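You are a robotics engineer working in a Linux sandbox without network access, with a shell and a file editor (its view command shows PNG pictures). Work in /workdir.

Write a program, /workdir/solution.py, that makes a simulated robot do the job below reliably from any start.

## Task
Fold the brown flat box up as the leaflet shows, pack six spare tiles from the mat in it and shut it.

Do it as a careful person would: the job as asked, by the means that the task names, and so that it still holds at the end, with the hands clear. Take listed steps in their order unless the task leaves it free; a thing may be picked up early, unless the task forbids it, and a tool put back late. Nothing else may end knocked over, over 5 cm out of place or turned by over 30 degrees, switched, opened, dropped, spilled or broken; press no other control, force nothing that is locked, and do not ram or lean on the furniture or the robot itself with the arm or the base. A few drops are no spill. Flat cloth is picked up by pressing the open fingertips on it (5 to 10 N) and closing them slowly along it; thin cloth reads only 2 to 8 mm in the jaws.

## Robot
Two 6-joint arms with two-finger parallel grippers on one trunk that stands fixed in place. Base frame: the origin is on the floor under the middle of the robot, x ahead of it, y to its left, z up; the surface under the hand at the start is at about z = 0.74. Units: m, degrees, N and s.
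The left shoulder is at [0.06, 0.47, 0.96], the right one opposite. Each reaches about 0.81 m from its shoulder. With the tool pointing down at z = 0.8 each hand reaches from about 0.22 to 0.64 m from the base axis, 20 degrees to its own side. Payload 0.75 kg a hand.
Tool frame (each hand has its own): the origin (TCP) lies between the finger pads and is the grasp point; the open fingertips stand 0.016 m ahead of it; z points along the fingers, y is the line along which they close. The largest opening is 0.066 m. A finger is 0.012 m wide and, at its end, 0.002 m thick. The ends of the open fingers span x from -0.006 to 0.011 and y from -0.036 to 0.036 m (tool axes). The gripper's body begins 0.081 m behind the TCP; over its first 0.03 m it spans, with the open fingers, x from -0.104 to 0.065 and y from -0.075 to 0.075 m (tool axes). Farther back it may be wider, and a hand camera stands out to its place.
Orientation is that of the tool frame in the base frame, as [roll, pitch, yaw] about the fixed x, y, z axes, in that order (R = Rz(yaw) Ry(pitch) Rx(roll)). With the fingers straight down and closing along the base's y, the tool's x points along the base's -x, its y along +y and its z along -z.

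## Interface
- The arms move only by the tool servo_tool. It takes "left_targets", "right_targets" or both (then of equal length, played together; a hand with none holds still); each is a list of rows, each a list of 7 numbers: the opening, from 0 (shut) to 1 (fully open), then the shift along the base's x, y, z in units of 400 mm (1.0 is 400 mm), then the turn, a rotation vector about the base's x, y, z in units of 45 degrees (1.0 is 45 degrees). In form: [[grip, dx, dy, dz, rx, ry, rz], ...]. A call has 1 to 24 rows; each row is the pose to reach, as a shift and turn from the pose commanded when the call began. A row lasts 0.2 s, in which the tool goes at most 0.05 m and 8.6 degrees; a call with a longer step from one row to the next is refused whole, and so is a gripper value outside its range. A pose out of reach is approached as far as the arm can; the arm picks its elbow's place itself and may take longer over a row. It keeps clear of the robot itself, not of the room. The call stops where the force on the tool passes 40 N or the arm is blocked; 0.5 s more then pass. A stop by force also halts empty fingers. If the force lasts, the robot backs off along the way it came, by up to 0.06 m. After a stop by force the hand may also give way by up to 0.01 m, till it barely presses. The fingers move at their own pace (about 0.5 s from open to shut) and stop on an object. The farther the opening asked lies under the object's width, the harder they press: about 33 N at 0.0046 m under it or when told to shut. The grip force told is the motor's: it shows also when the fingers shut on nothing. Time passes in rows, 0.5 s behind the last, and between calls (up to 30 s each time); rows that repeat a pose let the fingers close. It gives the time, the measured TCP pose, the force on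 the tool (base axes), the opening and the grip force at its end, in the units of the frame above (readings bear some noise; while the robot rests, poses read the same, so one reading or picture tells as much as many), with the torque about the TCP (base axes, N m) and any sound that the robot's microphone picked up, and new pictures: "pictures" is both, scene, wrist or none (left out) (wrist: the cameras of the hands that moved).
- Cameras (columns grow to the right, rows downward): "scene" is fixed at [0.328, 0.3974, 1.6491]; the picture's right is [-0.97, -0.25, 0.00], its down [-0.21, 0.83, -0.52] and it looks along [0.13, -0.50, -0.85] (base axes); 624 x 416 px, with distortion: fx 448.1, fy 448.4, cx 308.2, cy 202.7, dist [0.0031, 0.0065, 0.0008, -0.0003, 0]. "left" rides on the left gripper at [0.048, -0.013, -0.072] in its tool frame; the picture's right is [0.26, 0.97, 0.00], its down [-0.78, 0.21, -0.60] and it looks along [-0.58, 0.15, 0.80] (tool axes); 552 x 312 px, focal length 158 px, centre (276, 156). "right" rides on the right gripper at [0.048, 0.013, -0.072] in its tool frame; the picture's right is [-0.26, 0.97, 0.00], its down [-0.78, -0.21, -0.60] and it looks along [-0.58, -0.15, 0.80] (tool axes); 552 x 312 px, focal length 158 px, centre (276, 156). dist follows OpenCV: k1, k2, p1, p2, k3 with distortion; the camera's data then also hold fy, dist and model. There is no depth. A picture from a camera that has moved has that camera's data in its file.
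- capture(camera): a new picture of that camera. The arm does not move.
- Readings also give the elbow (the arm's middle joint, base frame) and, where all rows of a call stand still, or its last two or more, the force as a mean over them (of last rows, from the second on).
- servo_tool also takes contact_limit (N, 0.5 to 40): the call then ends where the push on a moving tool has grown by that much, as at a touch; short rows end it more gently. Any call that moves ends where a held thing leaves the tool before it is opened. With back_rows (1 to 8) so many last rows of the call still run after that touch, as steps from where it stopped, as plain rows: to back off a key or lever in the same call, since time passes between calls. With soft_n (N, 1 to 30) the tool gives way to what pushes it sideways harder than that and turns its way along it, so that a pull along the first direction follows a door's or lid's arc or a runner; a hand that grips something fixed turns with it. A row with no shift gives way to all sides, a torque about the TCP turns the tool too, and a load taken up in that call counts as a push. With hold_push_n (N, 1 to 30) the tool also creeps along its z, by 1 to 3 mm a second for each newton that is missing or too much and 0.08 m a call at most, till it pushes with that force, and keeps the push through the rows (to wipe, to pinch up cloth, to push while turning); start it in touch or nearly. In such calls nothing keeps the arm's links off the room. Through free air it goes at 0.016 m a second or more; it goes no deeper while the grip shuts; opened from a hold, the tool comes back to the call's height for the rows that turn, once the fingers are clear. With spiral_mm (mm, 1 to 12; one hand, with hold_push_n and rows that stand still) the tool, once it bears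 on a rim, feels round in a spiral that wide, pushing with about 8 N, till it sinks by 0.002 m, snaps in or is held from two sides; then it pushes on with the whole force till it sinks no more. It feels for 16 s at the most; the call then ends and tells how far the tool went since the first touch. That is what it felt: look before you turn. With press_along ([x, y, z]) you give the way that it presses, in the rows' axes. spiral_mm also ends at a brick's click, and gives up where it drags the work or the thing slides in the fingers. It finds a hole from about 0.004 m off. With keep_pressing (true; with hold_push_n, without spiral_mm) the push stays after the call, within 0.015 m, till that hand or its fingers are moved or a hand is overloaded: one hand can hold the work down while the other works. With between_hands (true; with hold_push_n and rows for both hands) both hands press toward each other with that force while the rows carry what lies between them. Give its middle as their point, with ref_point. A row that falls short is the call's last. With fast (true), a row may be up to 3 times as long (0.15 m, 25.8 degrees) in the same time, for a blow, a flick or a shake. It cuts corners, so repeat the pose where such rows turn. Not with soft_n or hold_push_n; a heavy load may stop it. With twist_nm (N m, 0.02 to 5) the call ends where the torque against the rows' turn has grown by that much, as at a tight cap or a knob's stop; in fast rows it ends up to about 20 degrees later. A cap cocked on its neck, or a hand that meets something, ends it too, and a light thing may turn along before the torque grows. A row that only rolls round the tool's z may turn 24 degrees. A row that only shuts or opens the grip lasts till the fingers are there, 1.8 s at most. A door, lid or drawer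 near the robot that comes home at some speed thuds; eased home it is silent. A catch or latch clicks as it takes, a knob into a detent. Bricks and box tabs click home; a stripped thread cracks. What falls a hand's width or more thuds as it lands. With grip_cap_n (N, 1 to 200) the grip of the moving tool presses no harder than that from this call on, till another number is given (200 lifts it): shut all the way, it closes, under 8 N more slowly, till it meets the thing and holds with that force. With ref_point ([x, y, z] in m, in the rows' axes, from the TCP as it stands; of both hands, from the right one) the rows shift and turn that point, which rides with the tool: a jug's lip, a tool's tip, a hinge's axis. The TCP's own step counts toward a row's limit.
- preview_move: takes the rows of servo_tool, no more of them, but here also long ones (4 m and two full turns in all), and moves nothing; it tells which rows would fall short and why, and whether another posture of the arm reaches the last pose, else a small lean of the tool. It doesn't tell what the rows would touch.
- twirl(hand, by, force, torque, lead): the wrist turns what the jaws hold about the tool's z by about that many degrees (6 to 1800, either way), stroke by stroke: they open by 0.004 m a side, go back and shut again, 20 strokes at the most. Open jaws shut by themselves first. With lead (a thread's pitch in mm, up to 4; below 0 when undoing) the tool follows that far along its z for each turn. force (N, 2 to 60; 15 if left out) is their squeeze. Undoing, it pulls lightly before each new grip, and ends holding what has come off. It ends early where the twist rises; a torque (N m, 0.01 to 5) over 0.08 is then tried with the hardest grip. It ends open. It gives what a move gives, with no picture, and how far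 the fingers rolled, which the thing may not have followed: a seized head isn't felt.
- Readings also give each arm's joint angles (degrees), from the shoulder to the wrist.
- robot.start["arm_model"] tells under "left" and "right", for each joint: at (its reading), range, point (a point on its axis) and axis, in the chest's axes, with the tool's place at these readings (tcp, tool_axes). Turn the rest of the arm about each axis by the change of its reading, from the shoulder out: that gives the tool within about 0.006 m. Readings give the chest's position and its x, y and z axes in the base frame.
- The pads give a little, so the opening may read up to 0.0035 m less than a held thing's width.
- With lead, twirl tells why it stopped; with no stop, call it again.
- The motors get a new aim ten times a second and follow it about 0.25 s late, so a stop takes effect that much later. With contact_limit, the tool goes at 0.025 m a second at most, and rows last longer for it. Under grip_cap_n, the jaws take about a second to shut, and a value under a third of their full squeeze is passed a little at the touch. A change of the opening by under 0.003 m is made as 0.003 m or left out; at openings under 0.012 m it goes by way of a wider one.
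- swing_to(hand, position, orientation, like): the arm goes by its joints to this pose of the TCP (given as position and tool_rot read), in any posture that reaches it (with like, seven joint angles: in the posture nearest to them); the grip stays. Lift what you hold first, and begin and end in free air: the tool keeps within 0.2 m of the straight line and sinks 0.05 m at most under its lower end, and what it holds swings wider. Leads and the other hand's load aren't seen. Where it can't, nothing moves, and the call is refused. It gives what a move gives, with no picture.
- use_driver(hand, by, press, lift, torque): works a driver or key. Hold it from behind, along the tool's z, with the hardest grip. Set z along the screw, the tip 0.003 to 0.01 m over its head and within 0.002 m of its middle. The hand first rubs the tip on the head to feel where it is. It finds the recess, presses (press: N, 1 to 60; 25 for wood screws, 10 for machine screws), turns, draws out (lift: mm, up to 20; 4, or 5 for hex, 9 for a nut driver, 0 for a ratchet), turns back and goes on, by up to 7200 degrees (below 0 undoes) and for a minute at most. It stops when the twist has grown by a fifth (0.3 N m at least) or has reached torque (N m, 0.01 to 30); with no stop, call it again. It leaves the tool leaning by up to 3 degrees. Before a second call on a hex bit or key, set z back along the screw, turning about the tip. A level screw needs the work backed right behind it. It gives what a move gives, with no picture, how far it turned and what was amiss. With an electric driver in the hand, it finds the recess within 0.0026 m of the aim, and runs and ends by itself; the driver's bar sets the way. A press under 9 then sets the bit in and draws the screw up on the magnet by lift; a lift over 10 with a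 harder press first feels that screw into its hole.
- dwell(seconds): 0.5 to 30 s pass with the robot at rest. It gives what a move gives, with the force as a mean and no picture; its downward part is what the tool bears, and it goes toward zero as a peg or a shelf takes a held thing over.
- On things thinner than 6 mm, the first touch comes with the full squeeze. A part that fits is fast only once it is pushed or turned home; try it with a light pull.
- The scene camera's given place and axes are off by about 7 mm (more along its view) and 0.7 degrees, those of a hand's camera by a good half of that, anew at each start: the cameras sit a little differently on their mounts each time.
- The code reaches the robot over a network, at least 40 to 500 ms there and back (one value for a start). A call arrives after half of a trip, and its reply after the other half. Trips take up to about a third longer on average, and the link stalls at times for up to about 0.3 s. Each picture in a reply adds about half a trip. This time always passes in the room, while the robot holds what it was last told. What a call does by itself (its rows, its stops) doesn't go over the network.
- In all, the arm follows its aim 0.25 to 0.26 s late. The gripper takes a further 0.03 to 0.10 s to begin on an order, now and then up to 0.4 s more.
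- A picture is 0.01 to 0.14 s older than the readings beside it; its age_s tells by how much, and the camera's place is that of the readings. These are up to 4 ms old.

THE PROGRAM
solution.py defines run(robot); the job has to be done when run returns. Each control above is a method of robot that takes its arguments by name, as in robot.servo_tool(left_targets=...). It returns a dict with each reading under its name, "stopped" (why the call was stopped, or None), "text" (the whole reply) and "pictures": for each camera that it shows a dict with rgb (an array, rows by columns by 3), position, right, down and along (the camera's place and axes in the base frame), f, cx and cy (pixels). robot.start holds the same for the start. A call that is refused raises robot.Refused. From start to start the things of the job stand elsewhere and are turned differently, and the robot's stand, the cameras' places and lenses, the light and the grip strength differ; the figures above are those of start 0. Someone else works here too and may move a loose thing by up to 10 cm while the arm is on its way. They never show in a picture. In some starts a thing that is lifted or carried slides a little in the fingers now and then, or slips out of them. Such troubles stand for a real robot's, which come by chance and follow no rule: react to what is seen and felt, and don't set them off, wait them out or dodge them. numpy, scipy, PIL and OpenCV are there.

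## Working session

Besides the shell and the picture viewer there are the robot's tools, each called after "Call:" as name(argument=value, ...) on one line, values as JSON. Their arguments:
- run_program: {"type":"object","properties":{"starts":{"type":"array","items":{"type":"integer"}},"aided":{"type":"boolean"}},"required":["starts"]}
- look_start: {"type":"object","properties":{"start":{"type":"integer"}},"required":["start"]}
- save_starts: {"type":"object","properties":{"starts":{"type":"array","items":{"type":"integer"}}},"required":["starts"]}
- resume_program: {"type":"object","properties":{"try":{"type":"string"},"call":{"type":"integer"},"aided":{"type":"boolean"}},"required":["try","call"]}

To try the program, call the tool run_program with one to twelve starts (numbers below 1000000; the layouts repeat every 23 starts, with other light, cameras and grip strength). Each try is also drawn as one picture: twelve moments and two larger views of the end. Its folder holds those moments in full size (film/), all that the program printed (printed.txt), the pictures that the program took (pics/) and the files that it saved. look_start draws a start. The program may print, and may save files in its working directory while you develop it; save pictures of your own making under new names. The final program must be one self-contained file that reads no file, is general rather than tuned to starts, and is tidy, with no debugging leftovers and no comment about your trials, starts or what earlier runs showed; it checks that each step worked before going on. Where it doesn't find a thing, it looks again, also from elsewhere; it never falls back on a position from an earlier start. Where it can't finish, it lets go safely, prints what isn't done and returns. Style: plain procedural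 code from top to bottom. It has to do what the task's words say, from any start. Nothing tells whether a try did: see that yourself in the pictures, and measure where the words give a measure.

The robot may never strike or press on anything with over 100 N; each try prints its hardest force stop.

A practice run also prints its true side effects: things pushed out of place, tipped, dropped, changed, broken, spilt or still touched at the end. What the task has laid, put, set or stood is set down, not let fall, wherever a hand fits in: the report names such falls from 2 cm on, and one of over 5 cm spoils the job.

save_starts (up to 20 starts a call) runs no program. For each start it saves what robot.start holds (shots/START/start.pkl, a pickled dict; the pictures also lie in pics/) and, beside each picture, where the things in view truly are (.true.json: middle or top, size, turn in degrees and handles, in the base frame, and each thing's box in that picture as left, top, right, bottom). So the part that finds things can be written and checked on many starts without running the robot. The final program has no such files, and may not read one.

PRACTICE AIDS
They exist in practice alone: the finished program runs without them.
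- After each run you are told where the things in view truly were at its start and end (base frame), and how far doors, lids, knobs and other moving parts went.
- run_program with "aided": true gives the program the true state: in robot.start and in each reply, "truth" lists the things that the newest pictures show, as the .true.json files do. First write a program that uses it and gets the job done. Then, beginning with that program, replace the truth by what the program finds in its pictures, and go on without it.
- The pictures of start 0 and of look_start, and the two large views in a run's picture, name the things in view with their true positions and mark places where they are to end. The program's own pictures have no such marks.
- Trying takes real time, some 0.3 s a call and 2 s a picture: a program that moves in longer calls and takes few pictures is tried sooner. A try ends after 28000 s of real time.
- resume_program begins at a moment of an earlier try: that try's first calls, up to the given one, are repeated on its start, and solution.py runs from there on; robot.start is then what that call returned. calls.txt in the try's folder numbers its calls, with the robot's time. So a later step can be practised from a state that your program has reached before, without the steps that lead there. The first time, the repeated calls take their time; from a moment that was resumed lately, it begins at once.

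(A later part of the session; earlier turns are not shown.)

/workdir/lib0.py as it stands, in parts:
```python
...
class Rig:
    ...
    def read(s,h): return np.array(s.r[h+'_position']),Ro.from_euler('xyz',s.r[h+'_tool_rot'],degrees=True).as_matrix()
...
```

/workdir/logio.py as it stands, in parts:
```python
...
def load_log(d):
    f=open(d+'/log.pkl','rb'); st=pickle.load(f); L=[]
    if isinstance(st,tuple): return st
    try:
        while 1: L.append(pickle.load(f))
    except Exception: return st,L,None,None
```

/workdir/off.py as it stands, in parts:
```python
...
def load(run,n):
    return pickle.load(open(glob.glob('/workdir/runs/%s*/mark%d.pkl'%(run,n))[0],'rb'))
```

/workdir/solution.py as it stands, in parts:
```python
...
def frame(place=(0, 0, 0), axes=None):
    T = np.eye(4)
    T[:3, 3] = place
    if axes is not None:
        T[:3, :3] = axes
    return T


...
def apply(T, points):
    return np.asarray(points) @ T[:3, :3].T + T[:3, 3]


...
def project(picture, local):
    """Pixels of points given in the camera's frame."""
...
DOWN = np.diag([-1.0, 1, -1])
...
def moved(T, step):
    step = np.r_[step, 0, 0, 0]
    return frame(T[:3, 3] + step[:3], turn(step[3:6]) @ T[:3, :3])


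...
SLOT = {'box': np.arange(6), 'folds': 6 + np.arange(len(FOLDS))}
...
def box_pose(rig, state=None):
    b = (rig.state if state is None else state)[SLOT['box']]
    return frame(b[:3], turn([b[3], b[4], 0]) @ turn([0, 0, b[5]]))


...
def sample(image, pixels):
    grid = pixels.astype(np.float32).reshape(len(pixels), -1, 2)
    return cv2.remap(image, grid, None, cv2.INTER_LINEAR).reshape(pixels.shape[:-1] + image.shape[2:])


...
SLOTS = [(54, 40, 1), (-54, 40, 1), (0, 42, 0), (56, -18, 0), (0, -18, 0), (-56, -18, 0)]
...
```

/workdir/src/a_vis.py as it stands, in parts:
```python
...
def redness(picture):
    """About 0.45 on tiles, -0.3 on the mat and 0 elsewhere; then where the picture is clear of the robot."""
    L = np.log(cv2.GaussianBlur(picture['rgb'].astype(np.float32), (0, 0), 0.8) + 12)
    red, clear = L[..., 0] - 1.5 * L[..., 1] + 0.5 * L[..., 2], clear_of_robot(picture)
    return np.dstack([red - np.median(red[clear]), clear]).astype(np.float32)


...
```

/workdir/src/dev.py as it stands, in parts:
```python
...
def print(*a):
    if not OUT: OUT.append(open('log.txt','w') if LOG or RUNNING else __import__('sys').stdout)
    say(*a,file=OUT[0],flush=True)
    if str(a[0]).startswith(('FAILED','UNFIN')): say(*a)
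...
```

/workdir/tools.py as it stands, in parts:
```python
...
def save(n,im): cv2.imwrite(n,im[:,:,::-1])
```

```bash
cd /workdir && for s in 409 405; do echo == $s; sed -n '/STEP 12/,/STEP 13/p' runs/100_start$s/log.txt | grep -v "^   miss" | cut -c1-260; done
```

```text
== 409
MARK 648 STEP 12 packing the tiles t1007
658 t1025 moved F [ 1  1 -3] gap 61.6/0 tip [101   1  70]  box[ 3 -2]+0 t0
662  slot  0 seen [] true []
676 t1050 gripped F [-1  2  7] gap 44.3/22 tip [-232 -295   13]  box[ 4 -4]+1 t0
   tile [415.1 164.7  -3.9   8. ]
680 t1057 lowered F [ 0 -1 10] gap 44.3/22 tip [ -73 -156    6]  box[ 4 -4]+1 t0
692 t1076 gripped F [3 0 2] gap 44.3/24 tip [ -73 -156    5]  box[ 4 -4]+1 t0
   tile [ 361.   -40.  -145.2    1.5]
695 t1084 lowered F [ 2  0 12] gap 44.3/24 tip [54 40  9]  box[ 4 -4]+1 t0
700  slot  1 seen [(55, 36)] true [(55, 43, 12, 0)]
714 t1111 gripped F [ 0 -1  7] gap 44.3/24 tip [-161 -339   13]  box[ 4 -6]+0 t0
   tile [332.  161.    5.9   8. ]
719 t1119 lowered F [-1 -4  7] gap 44.3/25 tip [ -73 -158    6]  box[ 4 -6]+0 t0
733 t1140 gripped F [-2  0  7] gap 44.2/25 tip [ -75 -159    7]  box[ 4 -6]+0 t0
   tile [ 360.   -38.  -145.1    1.5]
736 t1147 lowered F [ 6  0 10] gap 44.2/25 tip [-53  40  11]  box[ 4 -6]+1 t0
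742  slot  2 seen [(-55, 39), (55, 37)] true [(55, 43, 12, 0), (-54, 44, 12, 0)]
760 t1179 gripped F [ 0 -2  5] gap 44.3/24 tip [-279 -368   13]  box[ 5 -5]+1 t0
   tile [411.  250.    8.7   8. ]
766 t1189 lowered F [ 1 -2  7] gap 44.3/24 tip [ -75 -155    6]  box[ 5 -5]+1 t0
779 t1209 gripped F [2 0 5] gap 44.2/25 tip [ -73 -155    6]  box[ 5 -5]+1 t0
   tile [ 361.   -39.  -145.2    1.5]
784 t1218 lowered F [-1  0  9] gap 44.2/25 tip [ 0 41  9]  box[ 5 -5]+1 t0
789  slot  3 seen [(56, 37), (2, 38), (-56, 40)] true [(54, 43, 12, 0), (-55, 45, 12, 0), (0, 44, 12, 0)]
803 t1246 gripped F [ 1 -1  6] gap 44.2/25 tip [-207 -414   12]  box[ 5 -5]+1 t0
   tile [328.  246.    4.6   8. ]
809 t1256 lowered F [0 1 0] gap 44.2/25 tip [ -74 -156    7]  box[ 5 -5]+1 t0
822 t1275 gripped F [1 1 5] gap 44.2/25 tip [ -76 -155    8]  box[ 5 -5]+1 t0
   tile [ 361.   -41.  -146.2    1.5]
827 t1284 lowered F [ 2  2 15] gap 44.2/25 tip [ 56 -18  10]  box[ 5 -5]+0 t0
834  slot  4 seen [(55, 37), (1, 38), (-56, 39), (55, -21)] true [(54, 42, 12, 0), (-55, 44, 12, 0), (0, 43, 12, 0), (54, -16, 12, 0)]
850 t1316 gripped F [0 1 9] gap 44.3/25 tip [-250 -486   13]  box[ 5 -5]+0 t0
   tile [322.  331.   -0.2   8. ]
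854 t1325 lowered F [-2 -2 10] gap 44.3/24 tip [ -75 -156    5]  box[ 5 -5]+0 t0
866 t1345 gripped F [4 1 1] gap 44.2/24 tip [ -74 -156    6]  box[ 5 -5]+0 t0
   tile [ 361.   -40.  -146.3    1.5]
870 t1353 lowered F [0 0 8] gap 44.2/25 tip [  0 -18   9]  box[ 5 -5]+0 t0
876  slot  5 seen [(1, -22), (55, 36), (1, 38), (-56, 39), (55, -21)] true [(54, 42, 12, 0), (-55, 44, 12, 0), (0, 43, 12, 0), (54, -16, 12, 0), (0, -16, 12, 0)]
889 t1380 gripped F [ 1  0 12] gap 44.2/25 tip [-321 -441   13]  box[ 5 -5]+0 t0
   tile [406.  334.   -2.5   8. ]
895 t1392 lowered F [ 0 -3  6] gap 44.2/25 tip [ -74 -157    7]  box[ 5 -5]+0 t0
905 t1410 gripped F [4 1 3] gap 44.3/24 tip [ -76 -157    8]  box[ 5 -5]+0 t0
   tile [ 360.   -39.  -146.3    1.5]
909 t1418 lowered F [4 1 8] gap 44.3/24 tip [-58 -18  11]  box[ 5 -5]+0 t0
915  slot  5 seen [(0, -22), (55, 36), (2, 38), (-56, 39), (55, -21), (-51, -11, 'U')] true [(54, 42, 12, 0), (-54, 44, 12, 0), (1, 44, 12, 0), (55, -16, 12, 0), (1, -15, 12, 0), (-57, -14, 12, 0)]
934 t1453 gripped F [0 0 7] gap 44.2/25 tip [-59 -17   7]  box[ 5 -5]+0 t0
   tile [ 424.4 -163.7  -56.9    1.5]
939 t1459 lowered F [0 0 2] gap 44.2/25 tip [-54 -19   7]  box[ 5 -5]+0 t0
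945  slot  5 seen [(55, 37), (2, 39), (-56, 40), (54, -21), (1, -21), (-40, -21)] true [(54, 43, 12, 0), (-55, 44, 12, 0), (0, 44, 12, 0), (54, -16, 12, 0), (0, -15, 12, 0), (-52, -16, 12, 0)]
952 t1476 slid F [13  0 18] gap 0.0/18 tip [-51 -19  21]  box[ 5 -5]+1 t0
957  slot  5 seen [(55, 37), (0, -21), (2, 38), (-56, 40), (54, -21), (-61, -12, 'U')] true [(54, 43, 12, 0), (-55, 44, 12, 0), (0, 44, 12, 0), (54, -15, 12, 0), (0, -15, 12, 0), (-67, -16, 12, 0)]
976 t1510 gripped F [0 0 9] gap 44.3/25 tip [-69 -17   7]  box[ 6 -5]+1 t0
   tile [ 432.5 -155.7  -54.1    1.5]
981 t1516 lowered F [5 1 3] gap 44.3/25 tip [-54 -17   7]  box[ 6 -5]+1 t0
987  slot  5 seen [(55, 36), (1, 38), (-56, 39), (54, -22), (2, -21), (-40, -20)] true [(54, 43, 12, 0), (-55, 44, 12, 0), (1, 44, 12, 0), (55, -15, 12, 0), (1, -15, 12, 0), (-51, -13, 12, 0)]
994 t1533 slid F [11 -1 15] gap 0.0/3 tip [-52 -19  21]  box[ 5 -5]+1 t0
999  slot  5 seen [(0, -22), (55, 37), (1, 38), (-56, 40), (54, -22), (-62, -10, 'U')] true [(55, 44, 12, 0), (-54, 45, 12, 0), (1, 45, 12, 0), (55, -15, 12, 0), (1, -14, 12, 0), (-66, -12, 12, 0)]
1016 t1566 gripped F [ 0 -1  7] gap 44.2/26 tip [-68 -14   7]  box[ 5 -6]+1 t0
   tile [ 434.6 -158.   -55.3    1.5]
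1021 t1572 lowered F [0 0 1] gap 44.2/25 tip [-57 -19   7]  box[ 5 -6]+1 t0
1028  slot  6 seen [(56, 37), (1, -22), (2, 38), (-55, 39), (55, -21), (-56, -20)] true [(54, 43, 12, 0), (-55, 45, 12, 0), (0, 44, 12, 0), (55, -15, 12, 0), (0, -15, 12, 0), (-56, -16, 12, 0)]
MARK 1028 STEP 13 shutting the lid t1579
== 405
MARK 617 STEP 12 packing the tiles t1072
626 t1090 moved F [ 1  0 -2] gap 61.8/0 tip [99  1 71]  box[1 2]+0 t0
631  slot  0 seen [] true []
646 t1121 gripped F [1 0 6] gap 44.4/22 tip [-229 -250   14]  box[ 2 -1]+0 t0
   tile [436. 122. -17.   8.]
649 t1127 lowered F [-1 -4  3] gap 44.4/23 tip [ -74 -158    5]  box[ 2 -1]+0 t0
660 t1147 gripped F [0 0 9] gap 44.4/22 tip [ -75 -160    8]  box[ 2 -1]+0 t0
   tile [ 359.   -38.  -145.5    1.5]
663 t1155 lowered F [ 4  2 20] gap 44.4/24 tip [53 40 12]  box[2 0]+0 t0
668  slot  1 seen [(56, 38)] true [(52, 40, 12, 0)]
684 t1189 gripped F [ 0 -1  1] gap 0.0/25 tip [-170 -311   12]  box[ 2 -1]+0 t0
   tile [354.  140.  -18.6   8. ]
692  slot  1 seen [(54, 38)] true [(53, 40, 12, 0)]
709 t1228 gripped F [ 0  5 10] gap 44.4/22 tip [-226 -294   14]  box[ 2 -2]+0 t0
   tile [410.5 158.2 -15.1   8. ]
715 t1239 lowered F [ 1 -1  4] gap 44.4/22 tip [ -74 -156    5]  box[ 2 -2]+0 t0
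724 t1258 gripped F [-2 -1  7] gap 44.4/23 tip [ -73 -157    6]  box[ 2 -2]+0 t0
   tile [ 359.   -39.  -146.3    1.5]
728 t1266 lowered F [ 2  1 13] gap 44.4/22 tip [-54  40  10]  box[ 2 -2]+0 t0
733  slot  2 seen [(55, 39), (-55, 36)] true [(52, 40, 12, 0), (-55, 37, 12, 0)]
747 t1299 gripped F [1 2 5] gap 44.4/22 tip [-232 -369   14]  box[ 2 -1]+0 t0
   tile [372. 224.  -6.   8.]
750 t1306 lowered F [-1 -7  5] gap 44.4/22 tip [ -75 -158    5]  box[ 2 -1]+0 t0
761 t1327 gripped F [-4 -1 12] gap 44.4/22 tip [ -75 -160    8]  box[ 2 -1]+0 t0
   tile [ 359.   -38.  -146.     1.5]
764 t1334 lowered F [ 3  0 19] gap 44.4/22 tip [-2 43 13]  box[ 2 -1]+0 t0
769  slot  3 seen [(54, 39), (-3, 39), (-55, 36)] true [(52, 40, 12, 0), (-55, 37, 12, 0), (-5, 40, 12, 0)]
781 t1364 gripped F [-1  2  4] gap 44.4/23 tip [-294 -426   13]  box[ 2 -1]+0 t0
   tile [392.  306.  -18.8   8. ]
785 t1374 lowered F [ 1 -5  1] gap 44.4/23 tip [ -75 -156    5]  box[ 2 -1]+0 t0
797 t1395 gripped F [0 0 6] gap 44.4/23 tip [ -77 -158    7]  box[ 2 -1]+0 t0
   tile [ 360.   -38.  -146.     1.5]
801 t1403 lowered F [ 5  2 23] gap 44.4/23 tip [ 57 -18  11]  box[ 2 -1]+0 t0
806  slot  4 seen [(55, 38), (57, -23), (-2, 39), (-55, 36)] true [(52, 40, 12, 0), (-55, 37, 12, 0), (-5, 41, 12, 0), (55, -21, 12, 0)]
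823 t1438 gripped F [0 0 9] gap 44.4/22 tip [-292 -307   13]  box[ 2 -1]+0 t0
   tile [456.  204.  -11.5   8. ]
826 t1445 lowered F [ 0 -6  1] gap 44.4/22 tip [ -74 -157    4]  box[ 2 -1]+0 t0
836 t1464 gripped F [2 1 5] gap 44.4/22 tip [ -73 -161    6]  box[ 2 -1]+0 t0
   tile [ 358.   -37.  -145.9    1.5]
840 t1473 lowered F [ 3  1 12] gap 44.4/22 tip [  0 -19  10]  box[ 2 -1]+0 t0
846  slot  5 seen [(-1, -23), (54, 39), (56, -23), (-3, 39), (-56, 36)] true [(51, 40, 12, 0), (-55, 37, 12, 0), (-5, 40, 12, 0), (55, -21, 12, 0), (-3, -21, 12, 0)]
863 t1508 gripped F [-1 -1  6] gap 44.4/22 tip [-351 -366   12]  box[ 2 -1]+0 t0
   tile [475.  287.   -8.8   8. ]
868 t1518 lowered F [-1  0  1] gap 44.4/23 tip [ -76 -158    4]  box[ 2 -1]+0 t0
880 t1539 gripped F [4 1 1] gap 44.4/22 tip [ -74 -159    5]  box[ 2 -1]+0 t0
   tile [ 360.   -37.  -146.1    1.5]
883 t1547 lowered F [1 1 9] gap 44.4/22 tip [-56 -17   9]  box[ 2 -1]+0 t0
890  slot  6 seen [(54, 39), (57, -23), (-3, 39), (-1, -23), (-55, 36), (-56, -20)] true [(51, 40, 12, 0), (-55, 37, 12, 0), (-5, 40, 12, 0), (55, -21, 12, 0), (-3, -21, 12, 0), (-58, -19, 12, 0)]
MARK 890 STEP 13 shutting the lid t1556
```

```bash
cd /workdir && cat span.py; ls runs/100_start407/pics | awk -F_ '$1>=430 && $1<=470' | grep png | tr '\n' ' '; python3 - <<'EOF'
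from logio import load_log
import numpy as np
L=load_log('runs/100_start407/log.pkl') if True else None
print(type(L), len(L))
EOF
cat logio.py
```

```text
import glob,os,sys
from PIL import Image, ImageDraw
ims=[]
n=lambda f:int(os.path.basename(f).split('_')[0])
d=sys.argv[1]; a,b=map(int,sys.argv[2:4])
for f in sorted(glob.glob(d+'/pics/*.png'),key=n):
    if a<=n(f)<=b:
        im=Image.open(f).convert('RGB').resize((460,260),Image.LANCZOS); ImageDraw.Draw(im).text((4,248),os.path.basename(f),fill=(255,255,0)); ims.append(im)
ims=ims[:28]
W=Image.new('RGB',(460*4,260*((len(ims)+3)//4)))
for i,im in enumerate(ims): W.paste(im,(460*(i%4),260*(i//4)))
W.save('/tmp/a.png')
431_right.png 434_right.png 439_right.png 442_right.png 448_left.png 452_right.png 455_right.png 457_right.png 459_right.png 461_right.png 464_right.png 467_right.png 469_right.png import pickle
def load_log(d):
    f=open(d+'/log.pkl','rb'); st=pickle.load(f); L=[]
    if isinstance(st,tuple): return st
    try:
        while 1: L.append(pickle.load(f))
    except Exception: return st,L,None,NoneTraceback (most recent call last):
  File "<stdin>", line 3, in <module>
  File "/workdir/logio.py", line 3, in load_log
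    f=open(d+'/log.pkl','rb'); st=pickle.load(f); L=[]
NotADirectoryError: [Errno 20] Not a directory: 'runs/100_start407/log.pkl/log.pkl'
```

```bash
cd /workdir && cat > caps.py <<'EOF'
import sys
from logio import load_log
from PIL import Image, ImageDraw
d=sys.argv[1]; a,b=map(int,sys.argv[2:4])
st,L,*_=load_log(d); ims=[]
for e in L:
    if a<=e['n']<=b:
        for cam,p in e['r'].get('pictures',{}).items():
            im=Image.fromarray(p['rgb']).resize((828,468),Image.LANCZOS); ImageDraw.Draw(im).text((4,450),'%d %s'%(e['n'],cam),fill=(255,255,0)); ims.append(im)
            print(e['n'],cam,' '.join('%s=%.0f'%(t['name'].replace('brown flat box ',''),t['now']) for t in e['r'].get('truth',[]) if 'now' in t))
ims=ims[:6]
W=Image.new('RGB',(828*2,468*((len(ims)+1)//2)))
for i,im in enumerate(ims): W.paste(im,(828*(i%2),468*(i//2)))
W.save('/tmp/a.png')
EOF
python3 caps.py runs/100_start407 441 458
```

```text
442 right right front ear=89 left front ear=89 wall top=98 front wall=87 inner wall=18 right side=90 left side=90 right back ear=83 left back ear=82 back wall=0 right lid wing=0 lid=-0
444 right right front ear=90 left front ear=90 wall top=98 front wall=88 inner wall=26 right side=90 left side=90 right back ear=83 left back ear=82 back wall=0 right lid wing=0 lid=-0
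446 right right front ear=90 wall top=98 left front ear=90 front wall=88 inner wall=38 right side=90 left side=90 right back ear=83 left back ear=82 back wall=0 right lid wing=0 lid=-0
448 right right front ear=89 wall top=85 left front ear=89 front wall=86 inner wall=49 right side=90 left side=90 right back ear=83 left back ear=82 back wall=-0 right lid wing=0 lid=0
450 right right front ear=89 wall top=84 left front ear=89 front wall=86 inner wall=50 right side=90 left side=90 right back ear=83 left back ear=82 back wall=0 right lid wing=0 lid=-0
456 right right front ear=89 inner wall=58 front wall=87 wall top=82 right side=89 right back ear=83 left front ear=89 back wall=0 left side=89 left back ear=82 lid=-0 right lid wing=0
458 right right front ear=89 inner wall=72 front wall=86 wall top=70 right side=88 right back ear=83 left front ear=89 back wall=-0 left side=88 left back ear=82 lid=0 right lid wing=0
```

View /tmp/a.png

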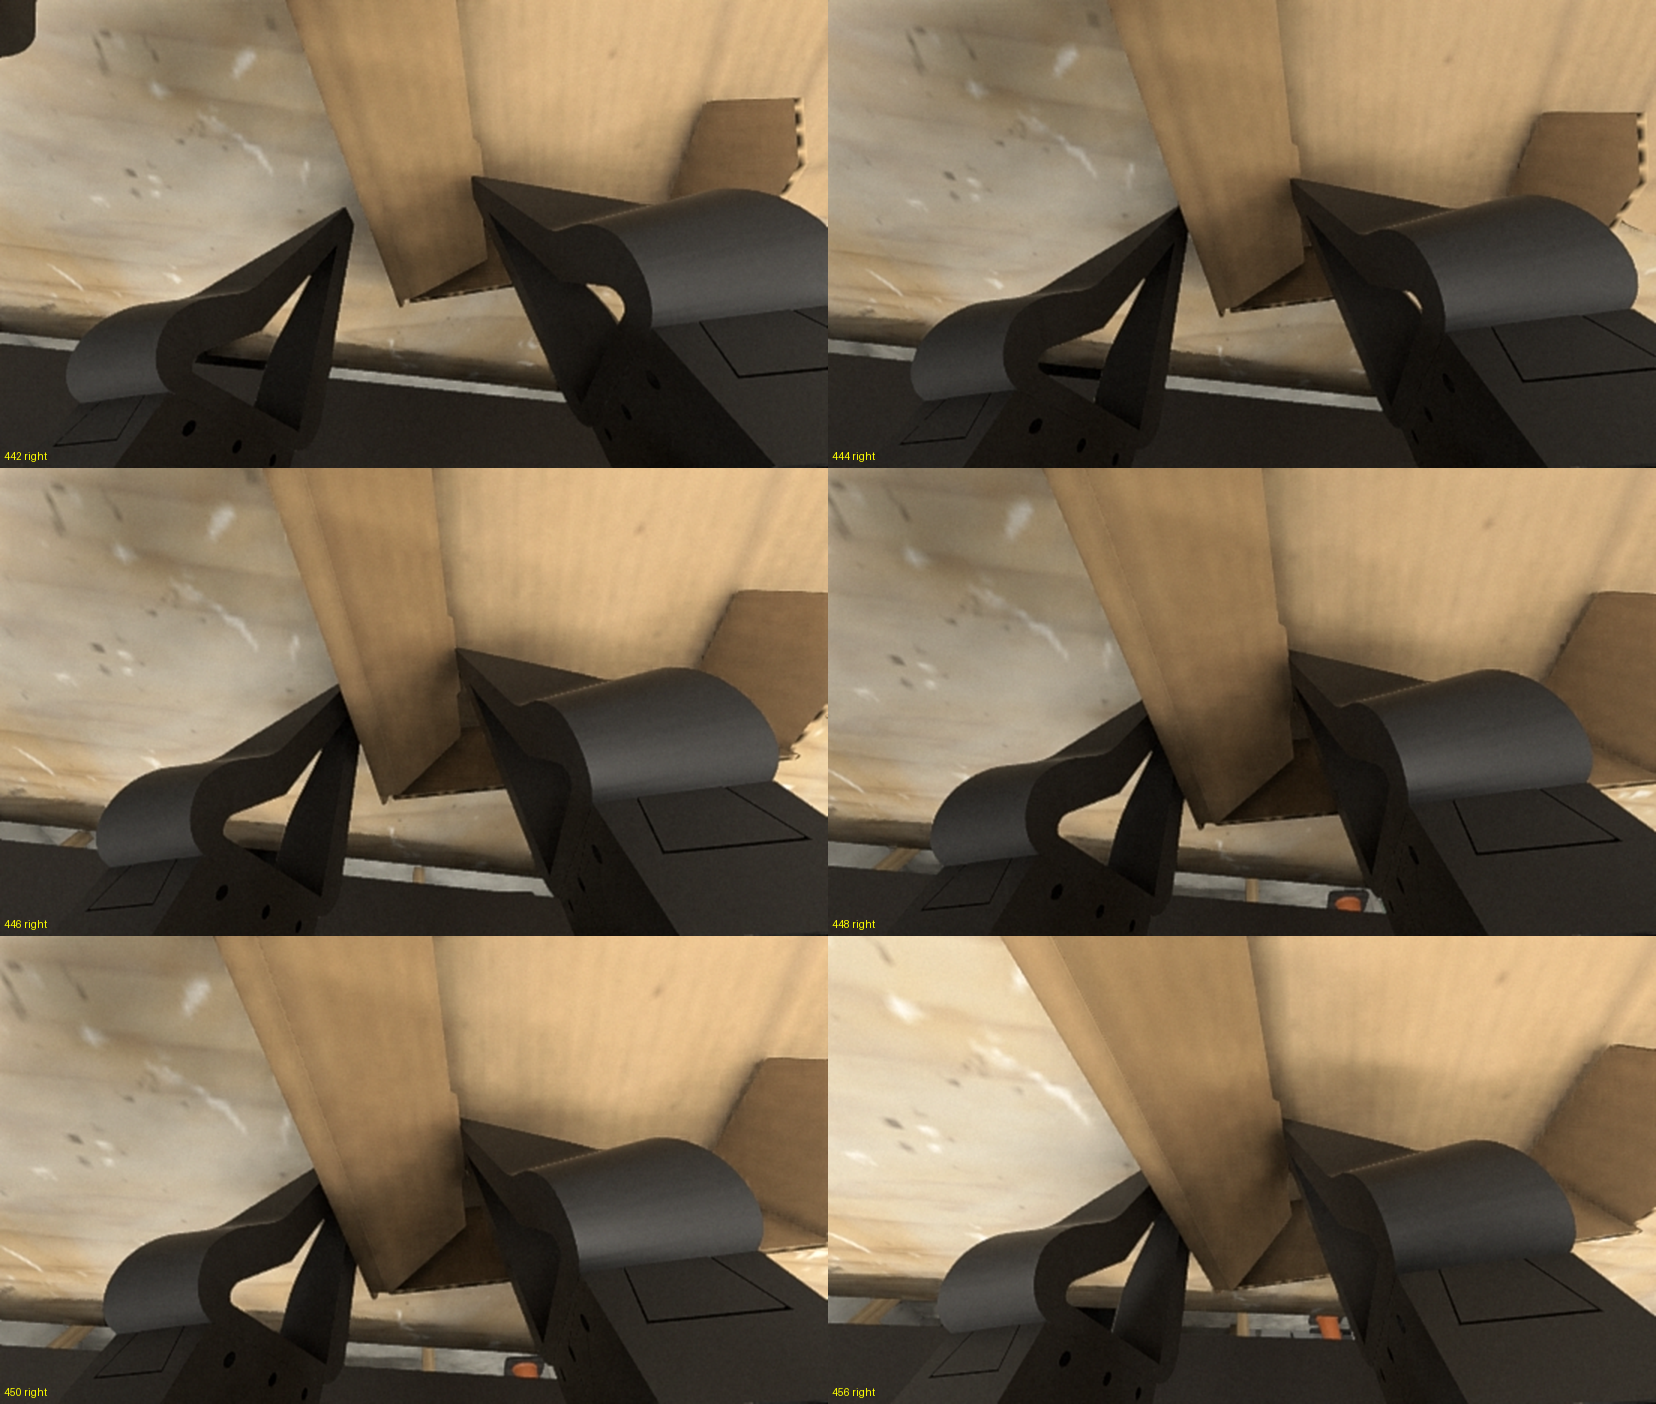

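```bash
cd /workdir && python3 - <<'EOF'
import sys
from logio import load_log
from PIL import Image, ImageDraw
import numpy as np
import solution as S
st,L,*_=load_log('runs/100_start409'); ims=[]
for e in L:
    if e['n'] in (915,945,1028):
        p=e['r']['pictures']['right']
        im=Image.fromarray(p['rgb']).crop((130,0,430,220)).resize((750,550),Image.LANCZOS); ims.append(im)
        r=S.redness(p)
        v=np.dstack([np.clip(r[...,0]/0.4,0,1),np.clip(r[...,0]/0.4,0,1)*r[...,1],1-r[...,1]])
        ims.append(Image.fromarray((v*255).astype(np.uint8)).crop((130,0,430,220)).resize((750,550),Image.LANCZOS))
W=Image.new('RGB',(750*2,550*3))
for i,im in enumerate(ims): W.paste(im,(750*(i%2),550*(i//2)))
W.save('/tmp/a.png')
EOF
grep -n "def redness" -A14 src/a_vis.py; grep -n "def clear_of_robot" -A22 src/a_vis.py
```

```text
134:def redness(picture):
135-    """About 0.45 on tiles, -0.3 on the mat and 0 elsewhere; then where the picture is clear of the robot."""
136-    L = np.log(cv2.GaussianBlur(picture['rgb'].astype(np.float32), (0, 0), 0.8) + 12)
137-    red, clear = L[..., 0] - 1.5 * L[..., 1] + 0.5 * L[..., 2], clear_of_robot(picture)
138-    return np.dstack([red - np.median(red[clear]), clear]).astype(np.float32)
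139-
140-
141-def prepare(picture):
142-    """Log colours, then where neither the robot nor a tile is in the way."""
143-    red = redness(picture)
144-    tiles = cv2.morphologyEx((red[..., 0] > 0.25).astype(np.uint8), cv2.MORPH_OPEN, np.ones((3, 3), np.uint8))
145-    free = red[..., 1] * (cv2.dilate(tiles, np.ones((7, 7), np.uint8)) == 0)
146-    return np.dstack([np.log(picture['rgb'] + 10.0), free]).astype(np.float32)
147-
148-
125:def clear_of_robot(picture):
126-    """Where the picture shows something other than the black robot."""
127-    soft = cv2.GaussianBlur(picture['rgb'].astype(np.float32), (0, 0), 1.2) + 3
128-    grey, warmth = soft.mean(2), np.log(soft[..., 0] / soft[..., 2])
129-    dark = (grey < 0.45 * np.percentile(grey, 85)) & (warmth < min(np.median(warmth[grey < np.percentile(grey, 12)]), 0.45) + 0.2)
130-    block = np.ones((7, 7), np.uint8)
131-    return cv2.dilate(cv2.morphologyEx(dark.astype(np.uint8), cv2.MORPH_OPEN, block), block) == 0
132-
133-
134-def redness(picture):
135-    """About 0.45 on tiles, -0.3 on the mat and 0 elsewhere; then where the picture is clear of the robot."""
136-    L = np.log(cv2.GaussianBlur(picture['rgb'].astype(np.float32), (0, 0), 0.8) + 12)
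137-    red, clear = L[..., 0] - 1.5 * L[..., 1] + 0.5 * L[..., 2], clear_of_robot(picture)
138-    return np.dstack([red - np.median(red[clear]), clear]).astype(np.float32)
139-
140-
141-def prepare(picture):
142-    """Log colours, then where neither the robot nor a tile is in the way."""
143-    red = redness(picture)
144-    tiles = cv2.morphologyEx((red[..., 0] > 0.25).astype(np.uint8), cv2.MORPH_OPEN, np.ones((3, 3), np.uint8))
145-    free = red[..., 1] * (cv2.dilate(tiles, np.ones((7, 7), np.uint8)) == 0)
146-    return np.dstack([np.log(picture['rgb'] + 10.0), free]).astype(np.float32)
147-
```

View /tmp/a.png

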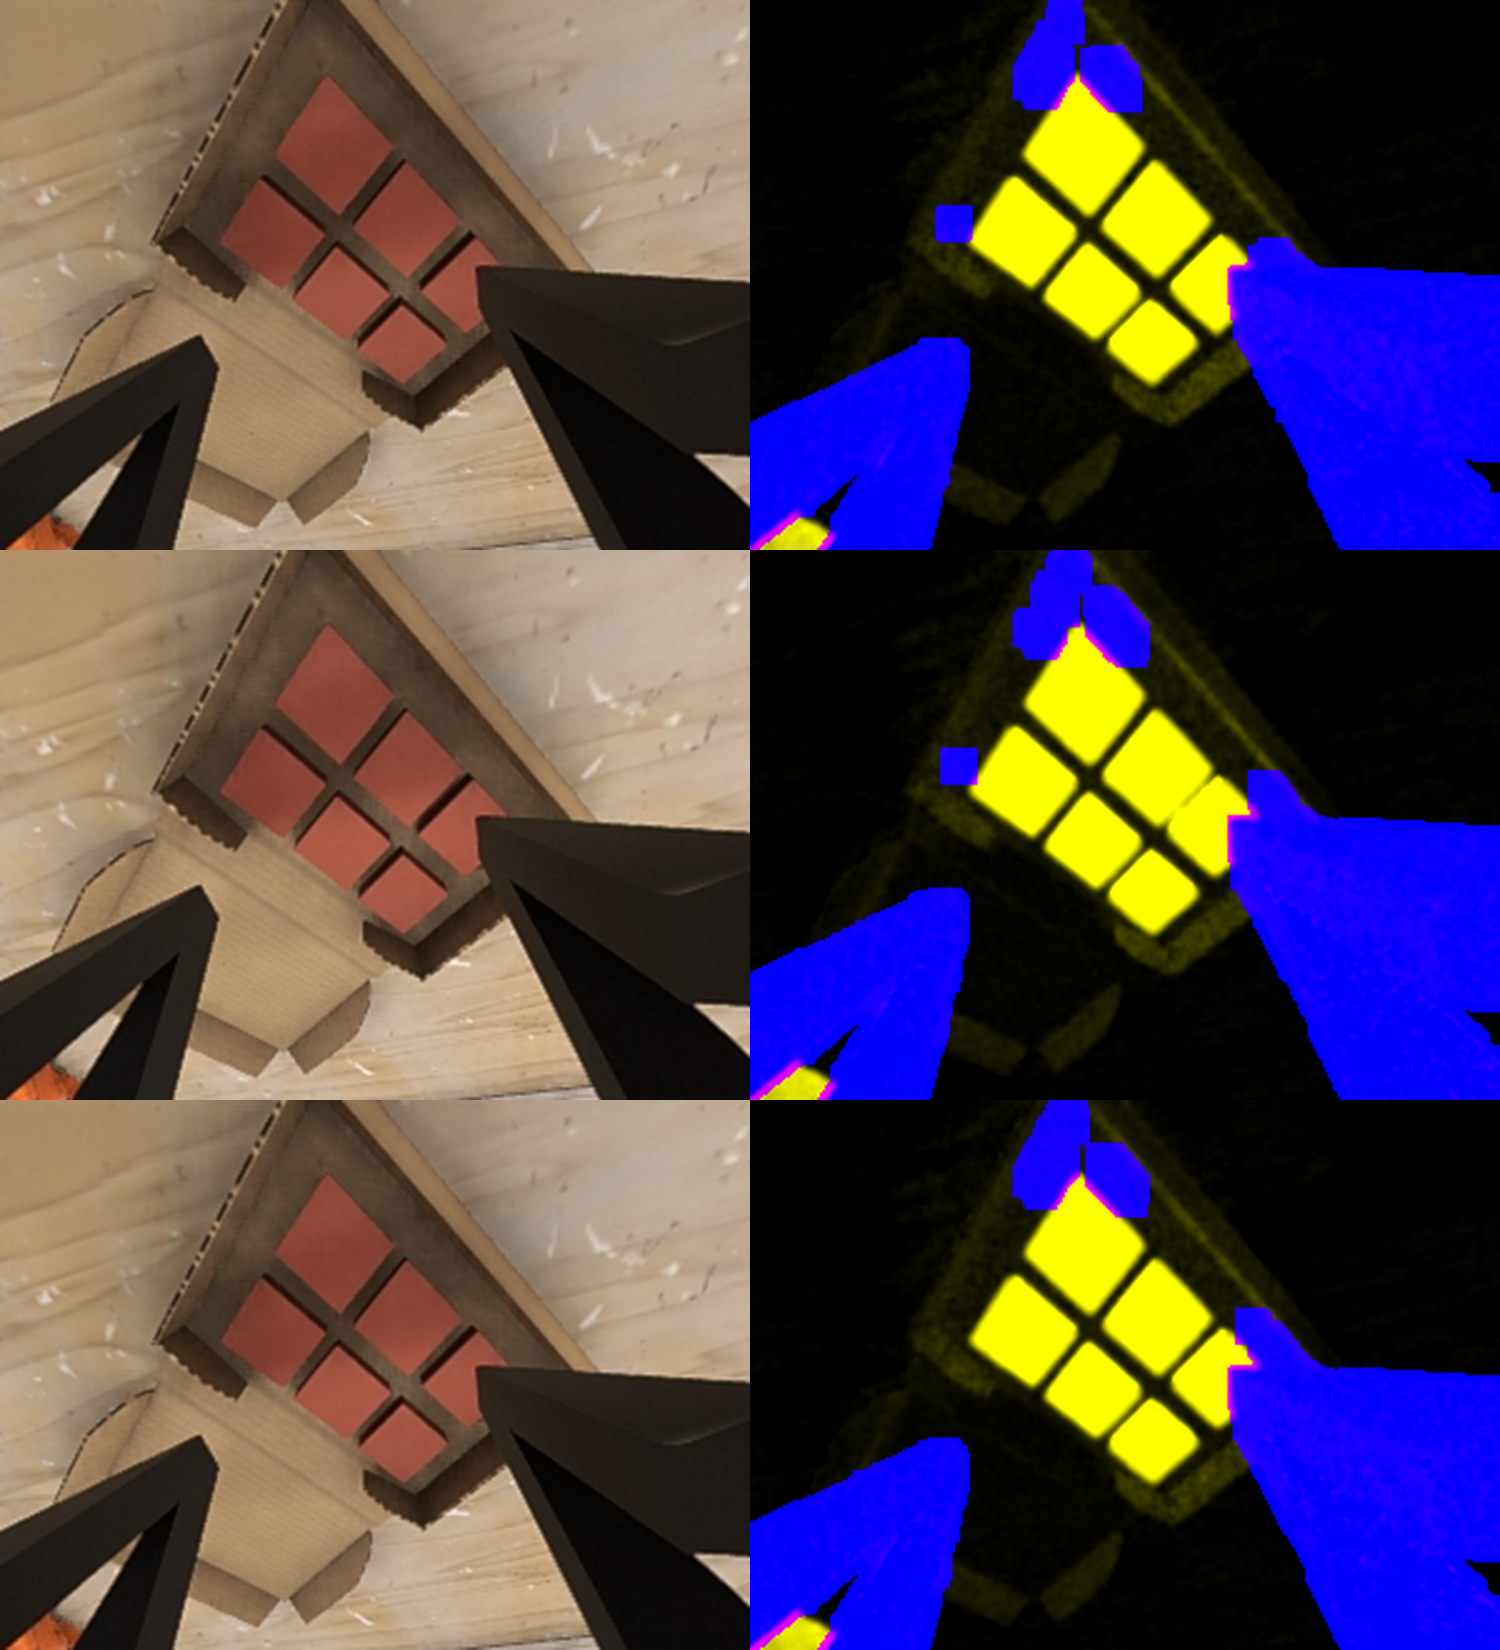

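```bash
cd /workdir && cat > chk_pose.py <<'EOF'
import glob,pickle,re
import numpy as np, cv2
import solution as S
from solution import *
res={}
for d in sorted(glob.glob('runs/100_*')):
    n=re.findall(r'MARK (\d+) STEP 13',open(d+'/log.txt').read())[0]
    rig=pickle.load(open(d+'/mark%s.pkl'%n,'rb'))
    pic,clear=rig.arms['right'].view
    room=cv2.distanceTransform(clear,cv2.DIST_L2,5)
    B=box_pose(rig); x,y=B[:2,3]
    pts=np.array([(sx+a,sy+b,z) for sx,sy,_ in SLOTS for a in (-26,0,26) for b in (-26,0,26) for z in (3,21)])
    for dx in range(-50,51,10):
      for dy in range(-20,71,10):
        for z in (930,950,970):
            T=frame([x+dx,y+dy,z],DOWN)
            C=T@moved(rig.mounts['right'],rig.state[SLOT['right','mount']])
            px=project(pic,apply(np.linalg.inv(C)@B,pts))
            eye=apply(np.linalg.inv(B),C[:3,3])
            res.setdefault((dx,dy,z),[]).append((sample(room,px).min(),eye[0],eye[1]))
for z in (930,950,970):
    print('z',z,'rows dx, cols dy',list(range(-20,71,10)))
    for dx in range(-50,51,10): print('%4d'%dx,' '.join('%5.1f'%min(r[0] for r in res[dx,dy,z]) for dy in range(-20,71,10)),'   eye at dy=20',np.mean(res[dx,20,z],0)[1:].round())
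EOF
python3 chk_pose.py
```

```text
z 930 rows dx, cols dy [-20, -10, 0, 10, 20, 30, 40, 50, 60, 70]
 -50   0.0   0.0   0.0   0.0   0.0   0.0   0.0   0.0   0.0   0.0    eye at dy=20 [ 63. -82.]
 -40   0.0   0.0   0.0   0.0   0.0   0.0   0.0   0.0   0.0   0.0    eye at dy=20 [ 54. -76.]
 -30   0.0   0.0   0.0   0.0   0.0   1.1   0.0   0.0   0.0   0.0    eye at dy=20 [ 46. -70.]
 -20   0.0   0.0   0.0   0.0   0.0   1.8   0.0   0.0   0.0   0.0    eye at dy=20 [ 38. -65.]
 -10   0.0   0.0   0.0   0.0   0.0   2.5   2.2   0.1   0.0   0.0    eye at dy=20 [ 30. -59.]
   0   0.0   0.0   0.0   0.0   0.0   0.0   0.0   0.7   0.0   0.0    eye at dy=20 [ 21. -54.]
  10   0.0   0.0   0.0   0.0   0.0   0.0   0.0   0.0   0.0   0.0    eye at dy=20 [ 13. -48.]
  20   0.0   0.0   0.0   0.0   0.0   0.0   0.0   0.0   0.0   0.0    eye at dy=20 [  5. -42.]
  30   0.0   0.0   0.0   0.0   0.0   0.0   0.0   0.0   0.0   0.0    eye at dy=20 [ -3. -37.]
  40   0.0   0.0   0.0   0.0   0.0   0.0   0.0   0.0   0.0   0.0    eye at dy=20 [-12. -31.]
  50   0.0   0.0   0.0   0.0   0.0   0.0   0.0   0.0   0.0   0.0    eye at dy=20 [-20. -25.]
z 950 rows dx, cols dy [-20, -10, 0, 10, 20, 30, 40, 50, 60, 70]
 -50   0.0   0.0   0.0   0.0   0.0   0.0   0.0   0.0   0.0   0.0    eye at dy=20 [ 63. -82.]
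 -40   0.0   0.0   0.0   0.0   0.0   2.3   1.0   0.0   0.0   0.0    eye at dy=20 [ 54. -76.]
 -30   0.0   0.0   0.0   0.0   0.0   3.5   2.1   0.0   0.0   0.0    eye at dy=20 [ 46. -70.]
 -20   0.0   0.0   0.0   0.0   0.0   4.2   2.6   0.8   0.0   0.0    eye at dy=20 [ 38. -65.]
 -10   0.0   0.0   0.0   1.7   1.8   5.0   7.1   4.5   0.0   0.0    eye at dy=20 [ 30. -59.]
   0   0.0   0.0   0.0   0.0   0.0   0.0   0.6   3.7   0.7   0.0    eye at dy=20 [ 21. -54.]
  10   0.0   0.0   0.0   0.0   0.0   0.0   0.0   0.0   0.0   0.0    eye at dy=20 [ 13. -48.]
  20   0.0   0.0   0.0   0.0   0.0   0.0   0.0   0.0   0.0   0.0    eye at dy=20 [  5. -42.]
  30   0.0   0.0   0.0   0.0   0.0   0.0   0.0   0.0   0.0   0.0    eye at dy=20 [ -3. -37.]
  40   0.0   0.0   0.0   0.0   0.0   0.0   0.0   0.0   0.0   0.0    eye at dy=20 [-12. -31.]
  50   0.0   0.0   0.0   0.0   0.0   0.0   0.0   0.0   0.0   0.0    eye at dy=20 [-20. -25.]
z 970 rows dx, cols dy [-20, -10, 0, 10, 20, 30, 40, 50, 60, 70]
 -50   0.0   0.0   0.0   0.0   0.0   3.9   1.1   0.0   0.0   0.0    eye at dy=20 [ 63. -82.]
 -40   0.0   0.0   0.0   0.0   0.0   4.9   5.6   1.2   0.0   0.0    eye at dy=20 [ 54. -76.]
 -30   0.0   0.0   0.0   0.0   0.0   5.6   6.1   1.3   0.0   0.0    eye at dy=20 [ 46. -70.]
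 -20   0.0   0.0   0.6   1.3   0.6   6.3   7.6   5.5   3.3   0.0    eye at dy=20 [ 38. -65.]
 -10   0.0   0.0   1.2   5.3   5.7   8.0  11.8   8.1   3.5   0.0    eye at dy=20 [ 30. -59.]
   0   0.0   0.0   0.0   0.0   0.0   0.5   3.3   6.2   5.6   4.2    eye at dy=20 [ 21. -54.]
  10   0.0   0.0   0.0   0.0   0.0   0.0   0.0   0.0   0.0   1.4    eye at dy=20 [ 13. -48.]
  20   0.0   0.0   0.0   0.0   0.0   0.0   0.0   0.0   0.0   0.0    eye at dy=20 [  5. -42.]
  30   0.0   0.0   0.0   0.0   0.0   0.0   0.0   0.0   0.0   0.0    eye at dy=20 [ -3. -37.]
  40   0.0   0.0   0.0   0.0   0.0   0.0   0.0   0.0   0.0   0.0    eye at dy=20 [-12. -31.]
  50   0.0   0.0   0.0   0.0   0.0   0.0   0.0   0.0   0.0   0.0    eye at dy=20 [-20. -25.]
```

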